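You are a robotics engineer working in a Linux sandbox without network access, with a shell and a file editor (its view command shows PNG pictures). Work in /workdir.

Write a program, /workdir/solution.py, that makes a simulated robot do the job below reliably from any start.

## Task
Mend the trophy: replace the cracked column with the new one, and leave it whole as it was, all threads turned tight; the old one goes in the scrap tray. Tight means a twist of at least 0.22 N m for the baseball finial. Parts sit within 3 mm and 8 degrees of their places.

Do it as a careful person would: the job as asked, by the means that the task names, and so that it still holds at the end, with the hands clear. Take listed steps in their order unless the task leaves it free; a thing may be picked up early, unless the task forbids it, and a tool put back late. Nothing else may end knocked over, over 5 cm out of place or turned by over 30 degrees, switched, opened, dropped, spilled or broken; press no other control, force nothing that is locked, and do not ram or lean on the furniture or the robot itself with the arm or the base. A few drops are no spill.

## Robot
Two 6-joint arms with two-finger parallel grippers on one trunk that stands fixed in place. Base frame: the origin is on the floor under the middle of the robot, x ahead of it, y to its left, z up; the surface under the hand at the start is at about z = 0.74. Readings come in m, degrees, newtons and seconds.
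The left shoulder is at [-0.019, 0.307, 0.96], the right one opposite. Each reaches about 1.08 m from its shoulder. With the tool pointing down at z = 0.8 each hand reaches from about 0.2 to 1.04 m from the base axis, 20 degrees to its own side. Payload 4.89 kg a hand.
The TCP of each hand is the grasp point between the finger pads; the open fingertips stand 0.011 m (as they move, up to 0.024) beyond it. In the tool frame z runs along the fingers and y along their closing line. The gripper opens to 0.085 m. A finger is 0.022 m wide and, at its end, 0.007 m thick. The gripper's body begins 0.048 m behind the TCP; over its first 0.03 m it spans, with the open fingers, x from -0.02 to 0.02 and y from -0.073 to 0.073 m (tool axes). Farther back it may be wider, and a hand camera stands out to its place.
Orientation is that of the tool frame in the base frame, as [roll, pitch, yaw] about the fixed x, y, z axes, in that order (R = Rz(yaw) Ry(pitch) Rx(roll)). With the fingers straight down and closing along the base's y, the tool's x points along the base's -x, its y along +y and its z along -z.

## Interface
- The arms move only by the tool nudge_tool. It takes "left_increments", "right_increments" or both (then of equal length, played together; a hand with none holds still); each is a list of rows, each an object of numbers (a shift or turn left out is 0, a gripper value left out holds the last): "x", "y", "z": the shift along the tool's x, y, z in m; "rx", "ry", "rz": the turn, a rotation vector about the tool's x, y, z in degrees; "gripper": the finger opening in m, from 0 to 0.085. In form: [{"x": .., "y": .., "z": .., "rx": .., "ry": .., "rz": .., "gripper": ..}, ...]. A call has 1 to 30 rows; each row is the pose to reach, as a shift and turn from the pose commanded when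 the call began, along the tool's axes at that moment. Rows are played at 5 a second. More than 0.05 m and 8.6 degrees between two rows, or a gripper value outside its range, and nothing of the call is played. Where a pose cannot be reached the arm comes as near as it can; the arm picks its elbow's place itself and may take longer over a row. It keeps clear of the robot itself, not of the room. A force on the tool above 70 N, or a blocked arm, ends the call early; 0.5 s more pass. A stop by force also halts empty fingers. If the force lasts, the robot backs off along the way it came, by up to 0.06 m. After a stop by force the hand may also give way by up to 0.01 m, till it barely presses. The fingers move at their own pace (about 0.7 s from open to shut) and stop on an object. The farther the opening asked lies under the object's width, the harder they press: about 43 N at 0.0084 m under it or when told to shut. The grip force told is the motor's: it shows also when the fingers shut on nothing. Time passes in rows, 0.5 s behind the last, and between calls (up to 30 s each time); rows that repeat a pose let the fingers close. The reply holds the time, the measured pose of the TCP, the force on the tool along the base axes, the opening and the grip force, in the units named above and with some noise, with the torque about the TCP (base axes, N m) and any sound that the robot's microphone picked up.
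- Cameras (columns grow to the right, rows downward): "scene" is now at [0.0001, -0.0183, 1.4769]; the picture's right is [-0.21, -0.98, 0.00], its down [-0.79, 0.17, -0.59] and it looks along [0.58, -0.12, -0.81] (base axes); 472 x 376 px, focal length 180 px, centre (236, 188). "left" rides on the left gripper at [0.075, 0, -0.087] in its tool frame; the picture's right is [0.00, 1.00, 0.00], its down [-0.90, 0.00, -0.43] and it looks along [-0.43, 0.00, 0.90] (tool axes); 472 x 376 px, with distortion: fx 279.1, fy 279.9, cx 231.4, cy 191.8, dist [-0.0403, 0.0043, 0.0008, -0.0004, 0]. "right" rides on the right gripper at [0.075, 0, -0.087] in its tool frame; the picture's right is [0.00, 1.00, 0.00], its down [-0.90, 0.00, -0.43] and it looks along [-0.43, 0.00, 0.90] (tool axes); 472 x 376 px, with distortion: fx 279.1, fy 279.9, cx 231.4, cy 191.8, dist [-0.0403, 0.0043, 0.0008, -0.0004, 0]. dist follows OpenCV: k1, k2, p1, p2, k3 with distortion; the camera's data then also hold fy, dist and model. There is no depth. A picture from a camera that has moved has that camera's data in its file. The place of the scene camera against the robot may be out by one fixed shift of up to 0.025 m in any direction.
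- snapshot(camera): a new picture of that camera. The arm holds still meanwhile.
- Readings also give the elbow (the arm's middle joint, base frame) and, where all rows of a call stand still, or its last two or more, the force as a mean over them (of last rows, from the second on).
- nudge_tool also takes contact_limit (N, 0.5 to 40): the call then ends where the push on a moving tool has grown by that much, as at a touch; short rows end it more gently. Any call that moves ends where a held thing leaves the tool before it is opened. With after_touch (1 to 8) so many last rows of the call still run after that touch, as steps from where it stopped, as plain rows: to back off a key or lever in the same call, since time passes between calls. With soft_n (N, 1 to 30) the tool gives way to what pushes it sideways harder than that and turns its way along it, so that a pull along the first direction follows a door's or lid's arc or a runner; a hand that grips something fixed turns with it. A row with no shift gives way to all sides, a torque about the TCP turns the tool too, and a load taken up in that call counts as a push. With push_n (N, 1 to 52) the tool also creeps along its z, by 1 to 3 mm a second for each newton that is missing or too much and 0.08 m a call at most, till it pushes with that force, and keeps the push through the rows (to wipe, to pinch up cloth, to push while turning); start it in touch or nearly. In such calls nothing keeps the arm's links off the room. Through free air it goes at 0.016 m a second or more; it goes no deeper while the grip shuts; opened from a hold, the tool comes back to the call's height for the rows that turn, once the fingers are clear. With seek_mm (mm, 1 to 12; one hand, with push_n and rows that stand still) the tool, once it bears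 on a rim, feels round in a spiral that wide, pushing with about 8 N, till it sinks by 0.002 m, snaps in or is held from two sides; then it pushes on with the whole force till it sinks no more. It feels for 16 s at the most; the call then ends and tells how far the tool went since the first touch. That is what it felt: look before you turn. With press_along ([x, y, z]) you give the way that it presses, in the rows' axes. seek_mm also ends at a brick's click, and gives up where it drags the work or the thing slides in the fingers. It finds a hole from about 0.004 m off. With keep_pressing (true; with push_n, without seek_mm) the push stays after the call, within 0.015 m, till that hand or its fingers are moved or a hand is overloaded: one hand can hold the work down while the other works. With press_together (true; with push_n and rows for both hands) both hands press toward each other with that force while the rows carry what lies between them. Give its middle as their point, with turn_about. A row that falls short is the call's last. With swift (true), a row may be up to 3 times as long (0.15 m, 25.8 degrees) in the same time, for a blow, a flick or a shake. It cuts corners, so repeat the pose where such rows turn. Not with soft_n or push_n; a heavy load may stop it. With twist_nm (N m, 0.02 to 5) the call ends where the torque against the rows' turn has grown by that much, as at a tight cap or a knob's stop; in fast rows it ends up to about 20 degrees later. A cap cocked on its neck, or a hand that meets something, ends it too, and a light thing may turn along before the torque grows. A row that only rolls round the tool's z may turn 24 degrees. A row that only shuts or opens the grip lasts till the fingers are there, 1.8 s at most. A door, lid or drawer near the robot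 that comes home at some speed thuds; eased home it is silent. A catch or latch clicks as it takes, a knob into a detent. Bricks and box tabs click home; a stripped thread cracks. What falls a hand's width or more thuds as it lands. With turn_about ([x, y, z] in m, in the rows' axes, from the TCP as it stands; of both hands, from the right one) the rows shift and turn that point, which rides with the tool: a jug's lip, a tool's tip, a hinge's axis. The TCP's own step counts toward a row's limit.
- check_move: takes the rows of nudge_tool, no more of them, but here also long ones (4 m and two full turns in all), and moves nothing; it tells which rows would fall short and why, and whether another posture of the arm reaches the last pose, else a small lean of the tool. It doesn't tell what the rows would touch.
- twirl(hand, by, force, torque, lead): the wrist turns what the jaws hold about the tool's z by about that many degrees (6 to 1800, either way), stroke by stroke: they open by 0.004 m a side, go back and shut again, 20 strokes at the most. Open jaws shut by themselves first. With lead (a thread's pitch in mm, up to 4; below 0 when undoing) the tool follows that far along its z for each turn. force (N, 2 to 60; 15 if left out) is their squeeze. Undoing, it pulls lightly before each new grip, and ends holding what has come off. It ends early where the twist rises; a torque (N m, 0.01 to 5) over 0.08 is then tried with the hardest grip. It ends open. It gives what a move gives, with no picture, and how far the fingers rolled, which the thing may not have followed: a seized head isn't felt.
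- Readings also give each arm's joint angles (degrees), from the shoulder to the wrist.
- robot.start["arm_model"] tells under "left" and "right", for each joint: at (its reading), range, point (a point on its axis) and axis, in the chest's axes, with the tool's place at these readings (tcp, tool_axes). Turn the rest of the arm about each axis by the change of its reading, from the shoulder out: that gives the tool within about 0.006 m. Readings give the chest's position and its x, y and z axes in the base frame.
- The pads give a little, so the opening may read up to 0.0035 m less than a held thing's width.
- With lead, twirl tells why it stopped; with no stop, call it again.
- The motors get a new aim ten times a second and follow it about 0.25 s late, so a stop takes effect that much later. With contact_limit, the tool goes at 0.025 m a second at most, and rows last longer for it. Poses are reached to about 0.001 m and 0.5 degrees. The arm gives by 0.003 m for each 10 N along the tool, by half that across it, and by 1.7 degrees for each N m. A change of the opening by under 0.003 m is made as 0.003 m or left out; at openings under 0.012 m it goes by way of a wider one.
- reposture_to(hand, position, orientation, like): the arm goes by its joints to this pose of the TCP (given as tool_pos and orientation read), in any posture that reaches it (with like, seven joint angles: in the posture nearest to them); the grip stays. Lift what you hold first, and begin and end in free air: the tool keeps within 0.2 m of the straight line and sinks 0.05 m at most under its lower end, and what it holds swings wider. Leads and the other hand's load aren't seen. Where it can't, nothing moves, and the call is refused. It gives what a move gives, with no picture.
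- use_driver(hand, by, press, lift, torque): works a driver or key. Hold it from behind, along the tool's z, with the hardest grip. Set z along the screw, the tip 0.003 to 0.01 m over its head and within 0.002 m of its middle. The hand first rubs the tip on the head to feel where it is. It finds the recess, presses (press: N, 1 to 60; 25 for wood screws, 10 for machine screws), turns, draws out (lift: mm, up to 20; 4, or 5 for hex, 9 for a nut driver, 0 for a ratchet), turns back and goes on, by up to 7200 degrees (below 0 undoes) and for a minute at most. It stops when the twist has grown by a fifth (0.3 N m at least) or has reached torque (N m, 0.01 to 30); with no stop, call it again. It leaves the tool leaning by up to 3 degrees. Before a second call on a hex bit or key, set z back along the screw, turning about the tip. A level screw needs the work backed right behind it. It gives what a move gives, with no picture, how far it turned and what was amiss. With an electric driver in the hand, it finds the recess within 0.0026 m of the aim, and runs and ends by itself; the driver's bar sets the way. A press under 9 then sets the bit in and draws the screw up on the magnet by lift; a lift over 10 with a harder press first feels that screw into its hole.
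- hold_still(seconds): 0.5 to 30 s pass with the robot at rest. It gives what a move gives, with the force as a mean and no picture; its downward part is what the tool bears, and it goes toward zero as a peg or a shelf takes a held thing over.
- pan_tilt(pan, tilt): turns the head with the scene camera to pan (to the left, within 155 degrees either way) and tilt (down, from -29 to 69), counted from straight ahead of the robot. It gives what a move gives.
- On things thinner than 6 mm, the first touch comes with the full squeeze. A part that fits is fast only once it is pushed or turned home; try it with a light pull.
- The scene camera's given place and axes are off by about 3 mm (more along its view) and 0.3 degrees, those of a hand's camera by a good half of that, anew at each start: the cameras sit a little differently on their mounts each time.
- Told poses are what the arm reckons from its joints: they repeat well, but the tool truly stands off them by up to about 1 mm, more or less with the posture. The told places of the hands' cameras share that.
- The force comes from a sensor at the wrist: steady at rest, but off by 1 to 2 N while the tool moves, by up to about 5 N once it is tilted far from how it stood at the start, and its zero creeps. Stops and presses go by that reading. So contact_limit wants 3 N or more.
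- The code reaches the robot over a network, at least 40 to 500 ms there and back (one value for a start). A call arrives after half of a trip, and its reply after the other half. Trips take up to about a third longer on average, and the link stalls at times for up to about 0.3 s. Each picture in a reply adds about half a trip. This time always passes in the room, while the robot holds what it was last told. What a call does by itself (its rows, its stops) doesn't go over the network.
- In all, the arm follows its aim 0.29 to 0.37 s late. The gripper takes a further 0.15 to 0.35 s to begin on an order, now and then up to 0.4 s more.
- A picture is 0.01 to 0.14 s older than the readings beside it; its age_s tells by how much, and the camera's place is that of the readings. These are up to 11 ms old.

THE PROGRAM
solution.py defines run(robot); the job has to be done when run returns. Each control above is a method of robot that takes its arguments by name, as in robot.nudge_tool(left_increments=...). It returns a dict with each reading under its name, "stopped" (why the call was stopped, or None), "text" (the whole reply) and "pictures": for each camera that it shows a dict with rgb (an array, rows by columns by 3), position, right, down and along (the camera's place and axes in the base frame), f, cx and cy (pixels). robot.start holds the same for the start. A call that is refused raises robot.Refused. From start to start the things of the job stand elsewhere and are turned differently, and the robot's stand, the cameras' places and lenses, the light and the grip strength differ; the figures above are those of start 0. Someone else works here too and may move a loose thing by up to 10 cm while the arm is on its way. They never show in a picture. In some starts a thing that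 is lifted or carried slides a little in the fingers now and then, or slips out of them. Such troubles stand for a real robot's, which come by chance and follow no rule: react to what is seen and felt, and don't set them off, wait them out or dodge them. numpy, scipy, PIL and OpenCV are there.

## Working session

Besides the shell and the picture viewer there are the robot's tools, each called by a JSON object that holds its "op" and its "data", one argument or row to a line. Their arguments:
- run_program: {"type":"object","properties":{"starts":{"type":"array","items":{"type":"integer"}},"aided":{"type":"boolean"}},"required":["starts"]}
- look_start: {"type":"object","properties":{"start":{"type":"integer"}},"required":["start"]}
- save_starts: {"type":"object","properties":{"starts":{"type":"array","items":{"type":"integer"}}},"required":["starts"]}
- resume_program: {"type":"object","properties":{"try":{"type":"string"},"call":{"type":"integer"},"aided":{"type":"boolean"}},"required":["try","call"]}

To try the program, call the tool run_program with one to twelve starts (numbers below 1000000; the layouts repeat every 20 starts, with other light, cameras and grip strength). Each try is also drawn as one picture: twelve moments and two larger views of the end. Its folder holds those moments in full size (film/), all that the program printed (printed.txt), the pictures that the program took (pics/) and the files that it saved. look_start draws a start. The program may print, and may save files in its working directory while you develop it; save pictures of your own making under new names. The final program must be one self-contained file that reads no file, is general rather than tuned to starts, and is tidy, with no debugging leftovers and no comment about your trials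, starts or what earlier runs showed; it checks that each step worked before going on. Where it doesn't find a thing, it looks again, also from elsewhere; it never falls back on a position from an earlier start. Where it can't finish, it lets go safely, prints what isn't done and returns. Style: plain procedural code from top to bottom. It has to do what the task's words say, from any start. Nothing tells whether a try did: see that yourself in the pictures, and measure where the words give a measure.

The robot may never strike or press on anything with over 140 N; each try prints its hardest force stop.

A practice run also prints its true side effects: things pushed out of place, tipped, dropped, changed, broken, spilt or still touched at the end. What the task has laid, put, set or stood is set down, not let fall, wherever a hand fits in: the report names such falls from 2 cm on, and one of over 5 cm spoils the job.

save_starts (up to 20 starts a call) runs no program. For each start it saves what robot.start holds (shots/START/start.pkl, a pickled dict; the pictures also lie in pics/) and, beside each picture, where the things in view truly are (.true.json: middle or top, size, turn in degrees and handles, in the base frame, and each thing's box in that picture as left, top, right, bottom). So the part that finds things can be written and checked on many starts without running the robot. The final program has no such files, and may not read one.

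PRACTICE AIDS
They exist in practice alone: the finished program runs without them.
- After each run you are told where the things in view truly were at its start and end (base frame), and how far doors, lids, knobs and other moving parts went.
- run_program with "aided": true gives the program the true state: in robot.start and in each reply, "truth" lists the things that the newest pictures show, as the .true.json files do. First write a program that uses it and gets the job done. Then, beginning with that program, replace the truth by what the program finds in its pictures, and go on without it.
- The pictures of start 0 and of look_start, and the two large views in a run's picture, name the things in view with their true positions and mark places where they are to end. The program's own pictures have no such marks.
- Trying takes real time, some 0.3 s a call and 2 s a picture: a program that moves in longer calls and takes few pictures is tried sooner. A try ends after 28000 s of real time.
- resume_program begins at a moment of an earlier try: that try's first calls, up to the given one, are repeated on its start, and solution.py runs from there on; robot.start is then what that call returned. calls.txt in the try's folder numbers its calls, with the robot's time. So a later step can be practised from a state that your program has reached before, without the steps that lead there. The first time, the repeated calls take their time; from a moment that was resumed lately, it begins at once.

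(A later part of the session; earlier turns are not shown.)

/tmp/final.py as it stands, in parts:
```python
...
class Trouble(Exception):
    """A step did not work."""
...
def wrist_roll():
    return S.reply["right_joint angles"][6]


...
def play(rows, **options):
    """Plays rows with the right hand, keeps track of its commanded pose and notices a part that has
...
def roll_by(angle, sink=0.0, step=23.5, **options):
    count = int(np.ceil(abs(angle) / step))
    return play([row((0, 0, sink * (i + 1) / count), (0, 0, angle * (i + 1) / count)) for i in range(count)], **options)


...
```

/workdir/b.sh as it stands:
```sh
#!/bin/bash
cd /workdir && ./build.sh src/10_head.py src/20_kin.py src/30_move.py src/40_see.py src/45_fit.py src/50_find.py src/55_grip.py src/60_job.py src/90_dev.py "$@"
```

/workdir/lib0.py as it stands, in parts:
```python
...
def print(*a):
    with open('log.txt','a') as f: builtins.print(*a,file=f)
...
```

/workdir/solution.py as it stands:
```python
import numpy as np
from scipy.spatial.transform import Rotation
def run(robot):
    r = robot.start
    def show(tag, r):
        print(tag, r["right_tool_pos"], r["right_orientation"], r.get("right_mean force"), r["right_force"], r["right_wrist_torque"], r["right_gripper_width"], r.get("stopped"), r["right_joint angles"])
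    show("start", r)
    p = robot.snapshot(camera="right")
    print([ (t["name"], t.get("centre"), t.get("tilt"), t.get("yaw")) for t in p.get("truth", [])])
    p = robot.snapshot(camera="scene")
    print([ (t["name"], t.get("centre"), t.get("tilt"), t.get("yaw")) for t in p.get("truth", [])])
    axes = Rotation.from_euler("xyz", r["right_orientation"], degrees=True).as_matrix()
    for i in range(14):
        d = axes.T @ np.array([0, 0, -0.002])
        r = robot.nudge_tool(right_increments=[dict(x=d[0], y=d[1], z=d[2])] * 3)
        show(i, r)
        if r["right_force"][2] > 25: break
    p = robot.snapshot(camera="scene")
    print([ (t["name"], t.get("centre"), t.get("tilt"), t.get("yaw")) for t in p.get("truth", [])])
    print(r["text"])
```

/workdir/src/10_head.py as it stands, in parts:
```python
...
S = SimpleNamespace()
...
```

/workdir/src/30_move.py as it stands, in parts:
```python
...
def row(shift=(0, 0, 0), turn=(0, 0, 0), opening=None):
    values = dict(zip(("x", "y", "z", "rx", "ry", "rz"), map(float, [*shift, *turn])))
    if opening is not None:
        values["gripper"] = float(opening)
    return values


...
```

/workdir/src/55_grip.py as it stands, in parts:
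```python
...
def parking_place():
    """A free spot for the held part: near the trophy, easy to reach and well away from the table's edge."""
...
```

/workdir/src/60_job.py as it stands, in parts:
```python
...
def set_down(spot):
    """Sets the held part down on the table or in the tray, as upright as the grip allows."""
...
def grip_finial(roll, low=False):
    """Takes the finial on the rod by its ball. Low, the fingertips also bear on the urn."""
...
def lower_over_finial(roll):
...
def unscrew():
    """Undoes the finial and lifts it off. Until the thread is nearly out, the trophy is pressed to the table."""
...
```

{"op": "resume_program", "data": {
  "try": "020_start207",
  "call": 383,
  "aided": true
}}

```text
start 207: the program ran to its end; ended at 856 s after 16 calls; force stops 0; side effects: bt cup is still touched; picture: runs/021_start207/film.png
truly, at the start (base frame, m): trophy base middle [0.348, -0.324, 0.849], turned -52.0 degrees; new column middle [0.475, -0.258, 0.775], turned 43.0 degrees; column ring middle [0.348, -0.323, 0.853], turned -52.0 degrees; marble disc middle [0.348, -0.323, 0.866], turned -52.0 degrees; cup riser middle [0.348, -0.323, 0.886], turned -52.0 degrees; trophy urn middle [0.348, -0.323, 0.923], turned -52.0 degrees; baseball finial middle [0.348, -0.323, 0.971], turned -52.0 degrees; cracked column middle [0.348, -0.323, 0.812], turned -52.0 degrees; scrap top [0.41, 0.09, 0.744], turned -90.0 degrees; scrap tray middle [0.41, 0.09, 0.755], turned -90.0 degrees
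truly, at the end (base frame, m): trophy base middle [0.346, -0.324, 0.849], turned -29.0 degrees; new column middle [0.346, -0.325, 0.812], turned 167.0 degrees; column ring middle [0.345, -0.324, 0.853], turned 106.0 degrees; marble disc middle [0.347, -0.324, 0.866], turned -17.0 degrees; cup riser middle [0.346, -0.325, 0.886], turned -13.0 degrees; trophy urn middle [0.529, -0.27, 0.768], turned 45.0 degrees; baseball finial middle [0.552, -0.409, 0.764], turned 50.0 degrees; cracked column middle [0.412, 0.092, 0.779], turned 113.0 degrees; scrap top [0.41, 0.09, 0.744], turned -90.0 degrees; trophy leaflet middle [0.768, -0.274, 0.873], turned -89.0 degrees; scrap tray middle [0.41, 0.09, 0.755], turned -90.0 degrees
27, 0.03, 0.14] 0.0531 None [21.8, 48.1, 0.0, 87.9, 80.5, 132.7, -24.7]
7 [0.5351, -0.2627, 0.7782] [-179.5, -65.6, -110.5] [3.47, 5.36, 10.76] [3.8, 5.3, 10.8] [-0.4, 0.18, 0.08] 0.0528 None [21.8, 48.3, 0.0, 87.6, 80.3, 132.8, -24.7]
8 [0.5341, -0.2622, 0.7748] [-179.9, -65.4, -110.2] [2.24, 5.0, 7.95] [2.2, 5.0, 7.6] [-0.24, 0.1, 0.09] 0.0528 None [21.8, 48.5, 0.0, 87.8, 80.8, 132.6, -24.9]
9 [0.5343, -0.2626, 0.7729] [180.0, -65.5, -110.1] [2.15, 5.08, 7.67] [2.3, 5.2, 7.3] [-0.3, 0.14, 0.05] 0.0525 None [21.8, 48.7, 0.0, 87.8, 80.9, 132.6, -24.9]
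10 [0.5343, -0.2625, 0.7728] [-179.9, -65.4, -110.2] [1.7, 4.75, 13.37] [1.7, 4.6, 14.8] [-0.33, 0.19, -0.06] 0.0525 None [21.8, 48.7, 0.0, 87.8, 80.9, 132.6, -24.9]
11 [0.5343, -0.2626, 0.7728] [-179.8, -65.5, -110.2] [0.86, 3.89, 17.93] [0.9, 3.6, 17.1] [-0.24, 0.06, 0.13] 0.0525 None [21.8, 48.8, 0.0, 87.8, 80.9, 132.7, -24.8]
12 [0.5343, -0.2626, 0.7727] [-179.9, -65.6, -110.2] [-0.19, 2.99, 25.13] [-0.1, 2.9, 25.4] [-0.32, 0.16, 0.01] 0.0525 None [21.8, 48.8, 0.0, 87.7, 80.8, 132.7, -24.8]
[('trophy base', [0.346, -0.324, 0.849], 0, -29.0), ('new column', [0.346, -0.325, 0.812], 0, 167.0), ('column ring', [0.345, -0.324, 0.853], 0, 106.0), ('marble disc', [0.347, -0.324, 0.866], 0, -17.0), ('cup riser', [0.346, -0.325, 0.886], 0, -13.0), ('trophy urn', [0.529, -0.27, 0.768], 44, 45.0), ('baseball finial', [0.552, -0.409, 0.764], 0, 50.0), ('cracked column', [0.412, 0.092, 0.779], 0, 113.0), ('scrap', None, None, -90.0), ('trophy leaflet', [0.768, -0.274, 0.873], 0, -89.0), ('scrap tray', [0.41, 0.09, 0.755], 0, -90.0)]
clock: 855.7
left_tool_pos: [0.3991, 0.4998, 1.1999]
left_orientation: [-180.0, 0.0, 180.0]
left_force: [0.5, 1.1, -0.5]
left_mean force: [0.6, 1.0, -0.6]
left_wrist_torque: [-0.15, 0.05, 0.0]
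left_gripper_width: 0.0851
left_grip_force: 0.1
left_joint angles: [-35.8, -22.1, 0.0, 99.1, 77.0, 90.0, -35.8]
left_elbow: [-0.066, 0.321, 1.354]
right_tool_pos: [0.5343, -0.2626, 0.7727]
right_orientation: [-179.9, -65.6, -110.2]
right_force: [-0.1, 2.9, 25.4]
right_mean force: [-0.19, 2.99, 25.13]
right_wrist_torque: [-0.32, 0.16, 0.01]
right_gripper_width: 0.0525
right_grip_force: 38.1
right_joint angles: [21.8, 48.8, 0.0, 87.7, 80.8, 132.7, -24.8]
right_elbow: [0.3539, -0.2948, 1.24]
right joints allow a turn about the tool's z of: [200.0, -150.0]
chest position: [-0.0005, 0.0002, 0.9599]
chest axes: [[1.0, 0.0, 0.0005], [0.0, 1.0, -0.0002], [-0.0005, 0.0002, 1.0]]
head pan, tilt: [-23.8, 57.8]
```

```bash
cd /workdir; cat runs/021_start207/printed.txt | cut -c1-700 | head -14; ls runs/021_start207/pics | tail -4; cp old/sol_020.py solution.py
```

```text
start [0.5335, -0.2635, 0.7908] [179.9, -64.9, -109.8] None [1.0, 3.0, -0.8] [-0.15, -0.03, 0.07] 0.056 None [21.7, 46.6, 0.0, 88.4, 80.2, 132.6, -25.6]
[('trophy base', [0.346, -0.324, 0.849], 0, -29.0), ('new column', [0.346, -0.325, 0.812], 0, 167.0), ('column ring', [0.345, -0.324, 0.853], 0, 106.0), ('marble disc', [0.347, -0.324, 0.866], 0, -17.0), ('cup riser', [0.346, -0.325, 0.886], 0, -13.0), ('trophy urn', [0.531, -0.27, 0.782], 65, 56.0), ('baseball finial', [0.552, -0.409, 0.764], 0, 50.0), ('cracked column', [0.412, 0.092, 0.779], 0, 113.0), ('scrap', None, None, -90.0), ('trophy leaflet', [0.768, -0.274, 0.873], 0, -89.0), ('scrap tray', [0.41, 0.09, 0.755], 0, -90.0)]
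[('trophy base', [0.346, -0.324, 0.849], 0, -29.0), ('new column', [0.346, -0.325, 0.812], 0, 167.0), ('column ring', [0.345, -0.324, 0.853], 0, 106.0), ('marble disc', [0.347, -0.324, 0.866], 0, -17.0), ('cup riser', [0.346, -0.325, 0.886], 0, -13.0), ('trophy urn', [0.531, -0.27, 0.783], 65, 56.0), ('baseball finial', [0.552, -0.409, 0.764], 0, 50.0), ('cracked column', [0.412, 0.092, 0.779], 0, 113.0), ('scrap', None, None, -90.0), ('trophy leaflet', [0.768, -0.274, 0.873], 0, -89.0), ('scrap tray', [0.41, 0.09, 0.755], 0, -90.0)]
0 [0.5335, -0.2637, 0.7884] [179.9, -64.9, -109.8] [0.69, 3.09, -0.92] [0.6, 3.1, -0.8] [-0.16, -0.05, 0.12] 0.056 None [21.7, 46.7, 0.0, 88.5, 80.4, 132.6, -25.6]
1 [0.5337, -0.2636, 0.7871] [179.8, -65.0, -109.7] [0.63, 3.34, 1.3] [0.7, 3.2, 2.3] [-0.18, 0.03, 0.08] 0.056 None [21.7, 47.0, 0.0, 88.4, 80.4, 132.6, -25.5]
2 [0.5338, -0.2633, 0.787] [179.8, -65.2, -109.7] [0.47, 3.15, 6.92] [0.5, 3.1, 7.0] [-0.3, 0.09, 0.09] 0.056 None [21.8, 47.1, 0.0, 88.2, 80.0, 132.7, -25.3]
3 [0.5337, -0.2629, 0.7866] [179.7, -65.5, -109.6] [0.44, 2.88, 13.17] [0.3, 2.9, 13.4] [-0.44, 0.16, 0.08] 0.0557 None [21.8, 47.3, 0.0, 87.9, 79.6, 132.8, -25.0]
4 [0.5338, -0.2627, 0.7865] [179.7, -65.7, -109.6] [0.75, 4.32, 19.44] [0.7, 4.3, 19.5] [-0.52, 0.24, 0.05] 0.0557 None [21.8, 47.5, 0.0, 87.8, 79.4, 132.8, -24.9]
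5 [0.5357, -0.2628, 0.7853] [-179.2, -65.6, -110.4] [4.73, 3.42, 21.1] [5.3, 3.4, 20.8] [-0.55, 0.02, 0.14] 0.0552 None [21.9, 47.6, 0.0, 87.8, 79.8, 133.1, -24.8]
6 [0.5344, -0.263, 0.7788] [-179.3, -65.4, -110.7] [2.6, 3.95, 6.53] [2.5, 4.3, 6.6] [-0.27, 0.03, 0.14] 0.0531 None [21.8, 48.1, 0.0, 87.9, 80.5, 132.7, -24.7]
7 [0.5351, -0.2627, 0.7782] [-179.5, -65.6, -110.5] [3.47, 5.36, 10.76] [3.8, 5.3, 10.8] [-0.4, 0.18, 0.08] 0.0528 None [21.8, 48.3, 0.0, 87.6, 80.3, 132.8, -24.7]
8 [0.5341, -0.2622, 0.7748] [-179.9, -65.4, -110.2] [2.24, 5.0, 7.95] [2.2, 5.0, 7.6] [-0.24, 0.1, 0.09] 0.0528 None [21.8, 48.5, 0.0, 87.8, 80.8, 132.6, -24.9]
9 [0.5343, -0.2626, 0.7729] [180.0, -65.5, -110.1] [2.15, 5.08, 7.67] [2.3, 5.2, 7.3] [-0.3, 0.14, 0.05] 0.0525 None [21.8, 48.7, 0.0, 87.8, 80.9, 132.6, -24.9]
10 [0.5343, -0.2625, 0.7728] [-179.9, -65.4, -110.2] [1.7, 4.75, 13.37] [1.7, 4.6, 14.8] [-0.33, 0.19, -0.06] 0.0525 None [21.8, 48.7, 0.0, 87.8, 80.9, 132.6, -24.9]
437_scene.json
437_scene.png
451_scene.json
451_scene.png
```

```bash
cd /workdir; cat yw.py; cat ed.py; cat > x10.py <<'EOF'


def base_yaw():
    t = {t["name"]: t for t in S.reply["truth"]}.get("trophy base")
    return (t["yaw"], t["centre"][:2]) if t else None

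_twists = twists
def twists(angle, count, **options):
    torques, info = [], []
    while len(torques) < count and abs(wrist_roll() + angle) < 168:
        roll_by(angle, **options)
        torques.append(abs(S.reply["right_wrist_torque"][2]))
        info.append((torques[-1], S.reply["right_force"][2], base_yaw()[0]))
    print("  twists", info, S.reply["right_grip_force"], S.reply["right_gripper_width"])
    return torques

_let_go_finial = let_go_finial
def let_go_finial():
    _let_go_finial()
    print("let go", base_yaw(), S.reply["clock"])

def mend():
    print(base_yaw())
    unscrew()
    print(base_yaw())
    set_down(parking_place())
EOF
./b.sh x10.py
```

```text
import re,sys,glob
for d in sorted(sum([glob.glob(f'runs/{r}_start*') for r in sys.argv[1:]],[])):
    try: L=open(d+'/log.txt').read().split('\n')
    except: continue
    step='';y=None;out=[];y0=None;rock=0
    def flush():
        if y0 is not None and (abs(y-y0)>0 or rock): out.append(f'{step}:{y-y0:+.0f}'+(f'(rock {rock})' if rock else ''))
    for l in L:
        if l.startswith('STEP'): flush(); step=l[5:].replace('clear_away','off').replace(' ','_'); y0=y; rock=0
        m=re.search(r'\bbase \[.*?\] y(\S+) t(\d+)',l)
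        if m: y=float(m.group(1)); rock+=int(m.group(2))>0
    flush(); print(d[5:],' '.join(out))
def sub(f,a,b,n=1):
    f='/workdir/src/'+f if not f.startswith('/') else f
    s=open(f).read(); assert s.count(a)>=1,(f,a); assert n!=1 or s.count(a)==1,(f,a,s.count(a)); open(f,'w').write(s.replace(a,b))
def func(f,name,text):
    """replaces a top-level function"""
    import re
    f='/workdir/src/'+f; s=open(f).read()
    m=re.search(r'^def '+name+r'\(.*?(?=^def |^# -----|\Z)',s,re.S|re.M); assert m,(f,name)
    tail=m.group(0)[len(m.group(0).rstrip('\n')):]
    open(f,'w').write(s[:m.start()]+(text.strip('\n')+tail if text else '')+s[m.end():])
1812 solution.py
```

{"op": "run_program", "data": {
  "starts": [207,227],
  "aided": true
}}

```text
start 207: the program ran to its end; ended at 202 s after 108 calls; force stops 0; side effects: none; picture: runs/022_start207/film.png
truly, at the start (base frame, m): trophy base middle [0.348, -0.324, 0.849], turned -52.0 degrees; new column middle [0.475, -0.258, 0.775], turned 43.0 degrees; column ring middle [0.348, -0.323, 0.853], turned -52.0 degrees; marble disc middle [0.348, -0.323, 0.866], turned -52.0 degrees; cup riser middle [0.348, -0.323, 0.886], turned -52.0 degrees; trophy urn middle [0.348, -0.323, 0.923], turned -52.0 degrees; baseball finial middle [0.348, -0.323, 0.971], turned -52.0 degrees; cracked column middle [0.348, -0.323, 0.812], turned -52.0 degrees; scrap top [0.41, 0.09, 0.744], turned -90.0 degrees; scrap tray middle [0.41, 0.09, 0.755], turned -90.0 degrees
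truly, at the end (base frame, m): trophy base middle [0.348, -0.324, 0.849], turned -33.0 degrees; new column middle [0.475, -0.258, 0.775], turned 43.0 degrees; column ring middle [0.348, -0.324, 0.853], turned -18.0 degrees; marble disc middle [0.348, -0.324, 0.866], turned -17.0 degrees; cup riser middle [0.348, -0.324, 0.886], turned -17.0 degrees; trophy urn middle [0.348, -0.324, 0.923], turned -17.0 degrees; baseball finial middle [0.552, -0.27, 0.764], turned 49.0 degrees; cracked column middle [0.348, -0.324, 0.812], turned -31.0 degrees; scrap top [0.41, 0.09, 0.744], turned -90.0 degrees; trophy leaflet middle [0.768, -0.274, 0.873], turned -89.0 degrees
(-52.0, [0.348, -0.324])
  twists [(0.55, 8.4, -51.0), (0.57, 8.5, -51.0), (0.52, 8.3, -47.0), (0.28, 3.3, -40.0), (0.77, 7.5, -34.0)] 39.4 0.0344
let go (-33.0, [0.347, -0.324]) 43.5
  twists [(0.21, 20.4, -33.0), (0.15, 21.0, -33.0), (0.17, 20.8, -33.0), (0.2, 21.2, -33.0), (0.19, 21.7, -33.0)] 36.2 0.0344
let go (-33.0, [0.347, -0.324]) 60.7
  twists [(0.19, 10.9, -33.0), (0.1, 11.3, -33.0), (0.07, 11.1, -33.0), (0.06, 11.6, -33.0), (0.05, 11.3, -33.0)] 40.8 0.0344
let go (-33.0, [0.348, -0.324]) 74.0
let go (-33.0, [0.348, -0.324]) 88.4
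let go (-33.0, [0.348, -0.324]) 103.0
let go (-33.0, [0.348, -0.324]) 117.6
let go (-33.0, [0.348, -0.324]) 133.0
let go (-33.0, [0.348, -0.324]) 147.7
(-33.0, [0.348, -0.324])
The trophy is mended, and the cracked column is in the scrap tray.

start 227: the program ran to its end; ended at 197 s after 109 calls; force stops 0; side effects: none; picture: runs/022_start227/film.png
truly, at the start (base frame, m): trophy base middle [0.348, -0.324, 0.849], turned -51.0 degrees; new column middle [0.475, -0.258, 0.775], turned 43.0 degrees; column ring middle [0.347, -0.324, 0.853], turned -51.0 degrees; marble disc middle [0.347, -0.324, 0.866], turned -51.0 degrees; cup riser middle [0.347, -0.324, 0.886], turned -51.0 degrees; trophy urn middle [0.347, -0.324, 0.923], turned -51.0 degrees; baseball finial middle [0.348, -0.324, 0.971], turned -51.0 degrees; cracked column middle [0.348, -0.324, 0.812], turned -51.0 degrees; scrap top [0.41, 0.09, 0.744], turned -90.0 degrees; scrap tray middle [0.41, 0.09, 0.755], turned -90.0 degrees
truly, at the end (base frame, m): trophy base middle [0.348, -0.323, 0.849], turned -29.0 degrees; new column middle [0.475, -0.258, 0.775], turned 43.0 degrees; column ring middle [0.348, -0.323, 0.853], turned -15.0 degrees; marble disc middle [0.348, -0.323, 0.866], turned -14.0 degrees; cup riser middle [0.348, -0.323, 0.886], turned -14.0 degrees; trophy urn middle [0.348, -0.323, 0.923], turned -14.0 degrees; baseball finial middle [0.55, -0.277, 0.764], turned 52.0 degrees; cracked column middle [0.348, -0.323, 0.812], turned -28.0 degrees; scrap top [0.41, 0.09, 0.744], turned -90.0 degrees; trophy leaflet middle [0.768, -0.274, 0.873], turned -89.0 degrees
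(-51.0, [0.348, -0.324])
  twists [(0.57, 9.9, -51.0), (0.54, 8.1, -50.0), (0.73, 6.3, -46.0), (0.81, 7.0, -40.0), (0.53, 4.6, -33.0)] 40.6 0.0343
let go (-32.0, [0.347, -0.325]) 40.9
  twists [(0.23, 22.9, -32.0), (0.2, 22.7, -32.0), (0.17, 22.8, -32.0), (0.25, 22.9, -32.0), (0.21, 23.1, -32.0)] 42.1 0.0348
let go (-32.0, [0.347, -0.325]) 56.5
  twists [(0.2, 9.6, -32.0), (0.11, 10.0, -32.0), (0.1, 9.9, -32.0), (0.07, 9.3, -32.0), (0.07, 9.7, -32.0)] 42.2 0.0343
let go (-32.0, [0.347, -0.325]) 70.7
let go (-32.0, [0.347, -0.325]) 84.1
let go (-32.0, [0.347, -0.325]) 98.9
let go (-32.0, [0.347, -0.325]) 113.7
let go (-32.0, [0.347, -0.325]) 128.6
let go (-32.0, [0.347, -0.325]) 142.8
(-29.0, [0.348, -0.323])
The trophy is mended, and the cracked column is in the scrap tray.
```

```bash
cd /workdir; for d in runs/017_* runs/019_*; do echo $d $(grep '^loosen' $d/log.txt | head -4 | tr '\n' ' ' | sed 's/loosen//g'); done; python3 yw.py 017 | cut -c1-150
```

```text
runs/017_start20 False [0.11, 0.08, 0.02, 0.04, 0.04]
runs/017_start27 False [0.34, 0.48, 0.52, 0.36, 0.34] True [0.2, 0.32, 0.26, 0.23, 0.23] False [0.22, 0.14, 0.04, 0.07, 0.06]
runs/017_start32 False [0.12, 0.06, 0.04, 0.03, 0.05]
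runs/017_start33 False [0.12, 0.06, 0.03, 0.02, 0.03]
runs/017_start38 False [0.12, 0.09, 0.05, 0.05, 0.06]
runs/017_start40 False [0.13, 0.08, 0.05, 0.03, 0.04]
runs/017_start41 False [0.11, 0.06, 0.05, 0.05, 0.04]
runs/017_start42 False [0.13, 0.06, 0.07, 0.06, 0.06]
runs/017_start43 False [0.12, 0.09, 0.05, 0.05, 0.04]
runs/017_start44 False [0.11, 0.08, 0.05, 0.05, 0.05] False [0.49, 0.32, 0.21, 0.12, 0.08] False [0.5, 0.47, 0.3, 0.17, 0.11] True [0.25, 0.12, 0.13, 0.13, 0.12]
runs/017_start45 False [0.13, 0.08, 0.05, 0.04, 0.05]
runs/017_start47 False [0.28, 0.36, 0.59, 0.42, 0.36] True [0.25, 0.4, 0.31, 0.25, 0.22] False [0.18, 0.1, 0.07, 0.06, 0.06]
runs/019_start48 False [0.13, 0.08, 0.05, 0.06, 0.05]
runs/019_start49 False [0.12, 0.07, 0.05, 0.06, 0.03]
runs/019_start50 False [0.12, 0.06, 0.07, 0.04, 0.05]
runs/019_start51 False [0.09, 0.08, 0.05, 0.04, 0.06]
runs/019_start52 False [0.09, 0.07, 0.04, 0.06, 0.04]
runs/019_start53 False [0.13, 0.08, 0.06, 0.05, 0.06]
runs/019_start54 False [0.12, 0.08, 0.06, 0.05, 0.04]
runs/019_start55 False [0.13, 0.08, 0.05, 0.04, 0.05]
runs/019_start56 False [0.11, 0.06, 0.04, 0.04, 0.03]
runs/019_start57 False [0.12, 0.04, 0.04, 0.05, 0.04]
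runs/019_start58 False [0.12, 0.05, 0.03, 0.06, 0.05]
runs/019_start59 False [0.12, 0.07, 0.05, 0.04, 0.02]
017_start20 
017_start27 off_finial:+2
017_start32 off_finial:+1 tighten_finial:-1
017_start33 tighten_finial:-1
017_start38 off_finial:+1
017_start40 off_finial:+16(rock 7)
017_start41 off_finial:+1
017_start42 
017_start43 
017_start44 off_finial:+3 mount_finial:-1 off_finial:+1 mount_finial:-1 tighten_finial:-1
017_start45 
017_start47 off_finial:+7
```

```bash
cd /workdir; cat > x10.py <<'EOF'


def base_yaw():
    t = {t["name"]: t for t in S.reply["truth"]}
    return [t[n]["yaw"] if n in t else None for n in ("trophy base", "cracked column", "trophy urn", "baseball finial")]

def twists(angle, count, limit=9, **options):
    torques = []
    while len(torques) < count and abs(wrist_roll() + angle) < 168 and max(torques, default=0) < limit:
        roll_by(angle, **options)
        torques.append(abs(S.reply["right_wrist_torque"][2]))
        print("    ", torques[-1], S.reply["right_force"][2], base_yaw(), S.reply["right_tool_pos"][2])
    return torques

def loosen():
    for low in (False, True) * 4 + (False,):
        grip_finial(160, low)
        print("low", low, S.reply["right_grip_force"], S.reply["right_gripper_width"])
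        play([row((0, 0, 0.003 if low else 0.004))] * 2)
        torques = twists(-8, 5, 9 if low else 0.25)
        let_go_finial()
        if not low and len(torques) == 5 and np.mean(torques[-2:]) < 0.16:
            S.tight = False
            return
    raise Trouble("the finial does not come loose")

def mend():
    print(base_yaw())
    lower_over_finial(160)
    loosen()
    print(base_yaw())
EOF
./b.sh x10.py
```

```text
1817 solution.py
```

{"op": "run_program", "data": {
  "starts": [207,227,47],
  "aided": true
}}

```text
start 207: the program ran to its end; ended at 77 s after 46 calls; force stops 0; side effects: none; picture: runs/023_start207/film.png
truly, at the start (base frame, m): trophy base middle [0.348, -0.324, 0.849], turned -52.0 degrees; new column middle [0.475, -0.258, 0.775], turned 43.0 degrees; column ring middle [0.348, -0.323, 0.853], turned -52.0 degrees; marble disc middle [0.348, -0.323, 0.866], turned -52.0 degrees; cup riser middle [0.348, -0.323, 0.886], turned -52.0 degrees; trophy urn middle [0.348, -0.323, 0.923], turned -52.0 degrees; baseball finial middle [0.348, -0.323, 0.971], turned -52.0 degrees; cracked column middle [0.348, -0.323, 0.812], turned -52.0 degrees; scrap top [0.41, 0.09, 0.744], turned -90.0 degrees; scrap tray middle [0.41, 0.09, 0.755], turned -90.0 degrees
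truly, at the end (base frame, m): trophy base middle [0.348, -0.323, 0.849], turned -50.0 degrees; new column middle [0.475, -0.258, 0.775], turned 43.0 degrees; column ring middle [0.348, -0.324, 0.853], turned -39.0 degrees; marble disc middle [0.348, -0.324, 0.866], turned -39.0 degrees; cup riser middle [0.348, -0.324, 0.886], turned -38.0 degrees; trophy urn middle [0.348, -0.324, 0.923], turned -38.0 degrees; baseball finial middle [0.348, -0.323, 0.971], turned 29.0 degrees; cracked column middle [0.348, -0.324, 0.812], turned -47.0 degrees; scrap top [0.41, 0.09, 0.744], turned -90.0 degrees
[-52.0, -52.0, -52.0, -52.0]
low False 38.5 0.0344
     0.54 9.8 [-51.0, -51.0, -51.0, -51.0] 0.9817
low True 35.7 0.0339
     0.22 21.6 [-51.0, -51.0, -51.0, -43.0] 0.9662
     0.43 21.7 [-51.0, -51.0, -51.0, -36.0] 0.9662
     0.37 21.2 [-51.0, -51.0, -51.0, -27.0] 0.9662
     0.25 21.0 [-51.0, -49.0, -48.0, -19.0] 0.9663
     0.24 21.9 [-51.0, -48.0, -40.0, -11.0] 0.9663
low False 37.9 0.0339
     0.13 10.6 [-50.0, -47.0, -39.0, -4.0] 0.9815
     0.12 10.3 [-50.0, -47.0, -39.0, 4.0] 0.9815
     0.08 10.0 [-50.0, -47.0, -39.0, 13.0] 0.9815
     0.06 9.9 [-50.0, -47.0, -38.0, 20.0] 0.9815
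     0.08 10.3 [-50.0, -47.0, -38.0, 29.0] 0.9815
[-50.0, -47.0, -38.0, 29.0]
The trophy is mended, and the cracked column is in the scrap tray.

start 227: the program ran to its end; ended at 73 s after 45 calls; force stops 0; side effects: none; picture: runs/023_start227/film.png
truly, at the start (base frame, m): trophy base middle [0.348, -0.324, 0.849], turned -51.0 degrees; new column middle [0.475, -0.258, 0.775], turned 43.0 degrees; column ring middle [0.347, -0.324, 0.853], turned -51.0 degrees; marble disc middle [0.347, -0.324, 0.866], turned -51.0 degrees; cup riser middle [0.347, -0.324, 0.886], turned -51.0 degrees; trophy urn middle [0.347, -0.324, 0.923], turned -51.0 degrees; baseball finial middle [0.348, -0.324, 0.971], turned -51.0 degrees; cracked column middle [0.348, -0.324, 0.812], turned -51.0 degrees; scrap top [0.41, 0.09, 0.744], turned -90.0 degrees; scrap tray middle [0.41, 0.09, 0.755], turned -90.0 degrees
truly, at the end (base frame, m): trophy base middle [0.347, -0.325, 0.849], turned -50.0 degrees; new column middle [0.475, -0.258, 0.775], turned 43.0 degrees; column ring middle [0.347, -0.325, 0.853], turned -47.0 degrees; marble disc middle [0.347, -0.325, 0.866], turned -47.0 degrees; cup riser middle [0.347, -0.325, 0.886], turned -47.0 degrees; trophy urn middle [0.347, -0.325, 0.923], turned -47.0 degrees; baseball finial middle [0.347, -0.325, 0.971], turned 29.0 degrees; cracked column middle [0.347, -0.325, 0.812], turned -48.0 degrees; scrap top [0.41, 0.09, 0.744], turned -90.0 degrees
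[-51.0, -51.0, -51.0, -51.0]
low False 40.0 0.0343
     0.57 9.8 [-51.0, -51.0, -51.0, -50.0] 0.9815
low True 43.1 0.0335
     0.28 20.3 [-50.0, -50.0, -50.0, -43.0] 0.9659
     0.49 20.8 [-50.0, -50.0, -50.0, -35.0] 0.9659
     0.44 21.5 [-50.0, -49.0, -49.0, -27.0] 0.966
     0.3 20.4 [-50.0, -48.0, -47.0, -19.0] 0.9662
     0.31 20.4 [-50.0, -47.0, -47.0, -11.0] 0.9662
low False 40.4 0.0341
     0.12 9.1 [-50.0, -48.0, -47.0, -3.0] 0.9813
     0.14 9.8 [-50.0, -48.0, -47.0, 5.0] 0.9813
     0.12 9.8 [-50.0, -48.0, -47.0, 13.0] 0.9813
     0.08 9.5 [-50.0, -48.0, -47.0, 21.0] 0.9813
     0.08 9.6 [-50.0, -48.0, -47.0, 29.0] 0.9813
[-50.0, -48.0, -47.0, 29.0]
The trophy is mended, and the cracked column is in the scrap tray.

start 47: the program ran to its end; ended at 70 s after 46 calls; force stops 0; side effects: none; picture: runs/023_start47/film.png
truly, at the start (base frame, m): trophy base middle [0.35, -0.321, 0.849], turned -55.0 degrees; new column middle [0.475, -0.258, 0.775], turned 43.0 degrees; column ring middle [0.35, -0.321, 0.853], turned -55.0 degrees; marble disc middle [0.35, -0.321, 0.866], turned -55.0 degrees; cup riser middle [0.35, -0.321, 0.886], turned -55.0 degrees; trophy urn middle [0.349, -0.321, 0.923], turned -55.0 degrees; baseball finial middle [0.35, -0.321, 0.971], turned -55.0 degrees; cracked column middle [0.35, -0.321, 0.812], turned -55.0 degrees; scrap top [0.41, 0.09, 0.744], turned -90.0 degrees
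truly, at the end (base frame, m): trophy base middle [0.35, -0.321, 0.849], turned -55.0 degrees; new column middle [0.475, -0.258, 0.775], turned 43.0 degrees; column ring middle [0.35, -0.321, 0.853], turned -53.0 degrees; marble disc middle [0.35, -0.321, 0.866], turned -53.0 degrees; cup riser middle [0.35, -0.321, 0.886], turned -53.0 degrees; trophy urn middle [0.35, -0.321, 0.923], turned -53.0 degrees; baseball finial middle [0.35, -0.321, 0.971], turned 25.0 degrees; cracked column middle [0.35, -0.321, 0.812], turned -54.0 degrees; scrap top [0.41, 0.09, 0.744], turned -90.0 degrees
[-55.0, -55.0, -55.0, -55.0]
low False 39.2 0.0343
     0.26 9.0 [-55.0, -55.0, -55.0, -54.0] 0.9814
low True 37.1 0.034
     0.32 18.5 [-55.0, -55.0, -55.0, -47.0] 0.9658
     0.3 18.5 [-55.0, -55.0, -54.0, -39.0] 0.966
     0.29 18.7 [-55.0, -54.0, -54.0, -31.0] 0.9661
     0.2 17.8 [-55.0, -54.0, -54.0, -23.0] 0.9661
     0.12 18.1 [-55.0, -54.0, -53.0, -15.0] 0.9661
low False 36.6 0.034
     0.17 10.4 [-55.0, -54.0, -53.0, -7.0] 0.9807
     0.1 10.2 [-55.0, -54.0, -53.0, 1.0] 0.9807
     0.08 10.0 [-55.0, -54.0, -53.0, 9.0] 0.9807
     0.07 11.4 [-55.0, -54.0, -53.0, 17.0] 0.9807
     0.08 10.2 [-55.0, -54.0, -53.0, 25.0] 0.9808
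[-55.0, -54.0, -53.0, 25.0]
The trophy is mended, and the cracked column is in the scrap tray.
```

```bash
cd /workdir; cat x6.py | head -40; echo ------; cat x7.py | head -40; echo -----; cat x8.py | head -40; echo ----; cat mk.sh; wc -l mock.py; grep -h "^Mishap" runs/01[3-9]_*/printed.txt runs/020_*/printed.txt | sort | uniq -c | sort -rn
```

```text
def run(robot):
    import pickle,time
    S.robot,S.reply=robot,robot.start; S.arm=measure_arm(robot.start); S.held=None
    position, axes = told_pose("left")
    shift = axes.T @ (np.array([0.40, 0.50, 1.20]) - position)
    count = int(np.ceil(np.linalg.norm(shift) / 0.045))
    S.reply = S.robot.nudge_tool(left_increments=[row(shift * (i + 1) / count) for i in range(count)])
    S.aim=told_pose(); follow(leg(pose_of(*S.aim),np.array([0.6,-0.2,1.15,0,0,0.])))
    p0,R0=S.aim; here=pose_of(p0,R0); res=[]; t=time.time()
    rng=np.random.default_rng(int(abs(robot.start["right_tool_pos"][0])*1e5))
    while len(res)<400 and time.time()-t<500:
        y,z,lean,bank=rng.uniform(-0.7,0.4),rng.uniform(0.76,1.15),rng.choice([0,35,35,rng.uniform(-65,45),rng.uniform(-65,45)]),rng.choice([0,0,rng.uniform(-30,30)])
        h=upright_pose([0.35,y,z],rng.uniform(-140,140))[3]
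        poses=np.array([[x,y,z,h,lean,bank] for x in np.arange(0.55,0.14,-0.015)])[:27]
        room,roll,_=arm_at(poses)
        if room[0]<0.02 or np.abs(roll).max()>170: continue
        poses=np.vstack([here+np.array([[1/3],[2/3]])*(poses[0]-here),poses])
        rows=[row(R0.T@(p-p0),Rotation.from_matrix(R0.T@a).as_rotvec(degrees=True)) for p,a in zip(*frame(poses))]
        try: r=robot.check_move(right_increments=rows)
        except robot.Refused as e: print(e); continue
        if not res: print({k:v for k,v in r.items()})
        res.append((poses,r["text"]))
    pickle.dump(res,open("cm.pkl","wb")); print(len(res),time.time()-t)
------

def run(robot):
    S.robot, S.reply = robot, robot.start
    S.arm, S.aim = measure_arm(robot.start), told_pose()
    position, axes = camera_of(robot.start["pictures"]["right"])
    S.camera = S.aim[1].T @ (position - S.aim[0]), S.aim[1].T @ axes
    S.mounting, S.table_tone = np.zeros(6), {}
    S.leaflet = S.tray = S.trophy = S.free = S.held = None
    S.stack, S.loose, S.unscrewed = [OLD,RING,DISC,RISER,URN,FINIAL], {}, 0.0
    survey()
    c=[t for t in robot.start["truth"] if t["name"]=="new column"][0]["centre"]; S.loose[NEW]=body(NEW,[c[0],c[1],TABLE])
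    gap=distance(S.free+0.01*UP,["table"]); spot=S.free[np.argmax(np.minimum(gap,0.13)-0.2*np.linalg.norm(S.free[:,:2]-[0.48,-0.2],axis=1))]
    for lean in (0,27):
        P=poses_at(spot+0.05*UP,np.arange(0,360,10.),lean); pose=P[choose(P,0.03*UP,0.085)[0]]
        travel(pose); out=[]
        for w in (0.085,0.066,0.055,0.047,0.037,0.015):
            open_to(w); a=np.radians(lean); model=finger_reach(w)*np.cos(a)+0.011*np.sin(a)
            shift_by((TABLE+model+0.004-told_pose()[0][2])*UP); play([row()]*3); f0=S.reply["right_mean force"][2]; s=""
            for k in range(7):
                d=S.aim[1].T@(-0.0012*UP); play([row(d)]*3); z=told_pose()[0][2]-TABLE-model; f=S.reply["right_mean force"][2]-f0
                s+=" %.1f/%.0f"%(z*1000,f)
                if f>3: break
            print(lean,w,s); shift_by(0.015*UP)
    shift_by(0.1*UP)
-----

def run(robot):
    import glob
    _, _, st = _pickle.load(open(glob.glob("/workdir/runs/014_start33/088*.pkl")[0], "rb"))
    vars(S).update(st); S.robot = robot
    S.reply = robot.hold_still(seconds=0.5)
    S.aim = told_pose()
    head = pose_of(*S.aim)[3]
    S.held = body(FINIAL, [0, 0, S.held.foot[2]], np.diag([1., -1, -1]))
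    def tr():
        T = {t["name"]: t for t in S.reply["truth"]}
        return T["baseball finial"]["centre"], T["baseball finial"]["tilt"], T["trophy base"]["centre"], T["trophy base"]["tilt"]
    c = np.array([0.399, -0.1878])
    for dx, dy in [(0, y) for y in np.arange(-4, 4.1, 1)] + [(x, 0) for x in np.arange(-4, 4.1, 1)] + [(0, 0)]:
        follow(leg(pose_of(*S.aim), np.r_[c + [dx / 1000, dy / 1000], 1.0, head, 0, 0]))
        trim(np.r_[c + [dx / 1000, dy / 1000], 1.0])
        p0 = told_pose()[0]
        feel(-0.016 * UP, 3)
        play([row()] * 3)
        print(dx, dy, "above", ((p0[:2] - c) * 1000).round(1), "at", ((told_pose()[0] - [*c, 0.99]) * 1000).round(1), S.reply["right_mean force"], S.reply["right_wrist_torque"], tr())
        shift_by((1.0 - told_pose()[0][2]) * UP)
----
#!/bin/bash
# mk.sh slip move starts...
export OMP_NUM_THREADS=1 OPENBLAS_NUM_THREADS=1; a=$1; b=$2; shift; shift
printf "%s\n" "$@" | xargs -P2 -n1 python3 /workdir/mock.py $a $b 2>&1
205 mock.py
     14 Mishap: the marble disc slipped out of the fingers.
      9 Mishap: the finial does not go onto the rod.
      9 Mishap: something is in the way of the urn.
      8 Mishap: the finial slipped out of the fingers.
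      7 Mishap: the new column slipped out of the fingers.
      5 Mishap: the column ring slipped out of the fingers.
      4 Mishap: the column ring is not where it was.
      3 Mishap: the urn's handles do not lie along the base.
      3 Mishap: the urn was not found.
      3 Mishap: the urn slipped out of the fingers.
      3 Mishap: the finial does not stay put in the fingers.
      3 Mishap: the cup riser slipped out of the fingers.
      3 Mishap: the cup riser is not where it was.
      2 Mishap: the urn is not where it was.
      2 Mishap: the marble disc does not go onto the rod.
      2 Mishap: the finial got tight before it was home.
      2 Mishap: something is in the way of the finial.
      1 Mishap: the new column is not where it was.
      1 Mishap: the new column does not go onto the rod.
      1 Mishap: the new column cannot be made out in the fingers.
      1 Mishap: the finial is not where it was.
```

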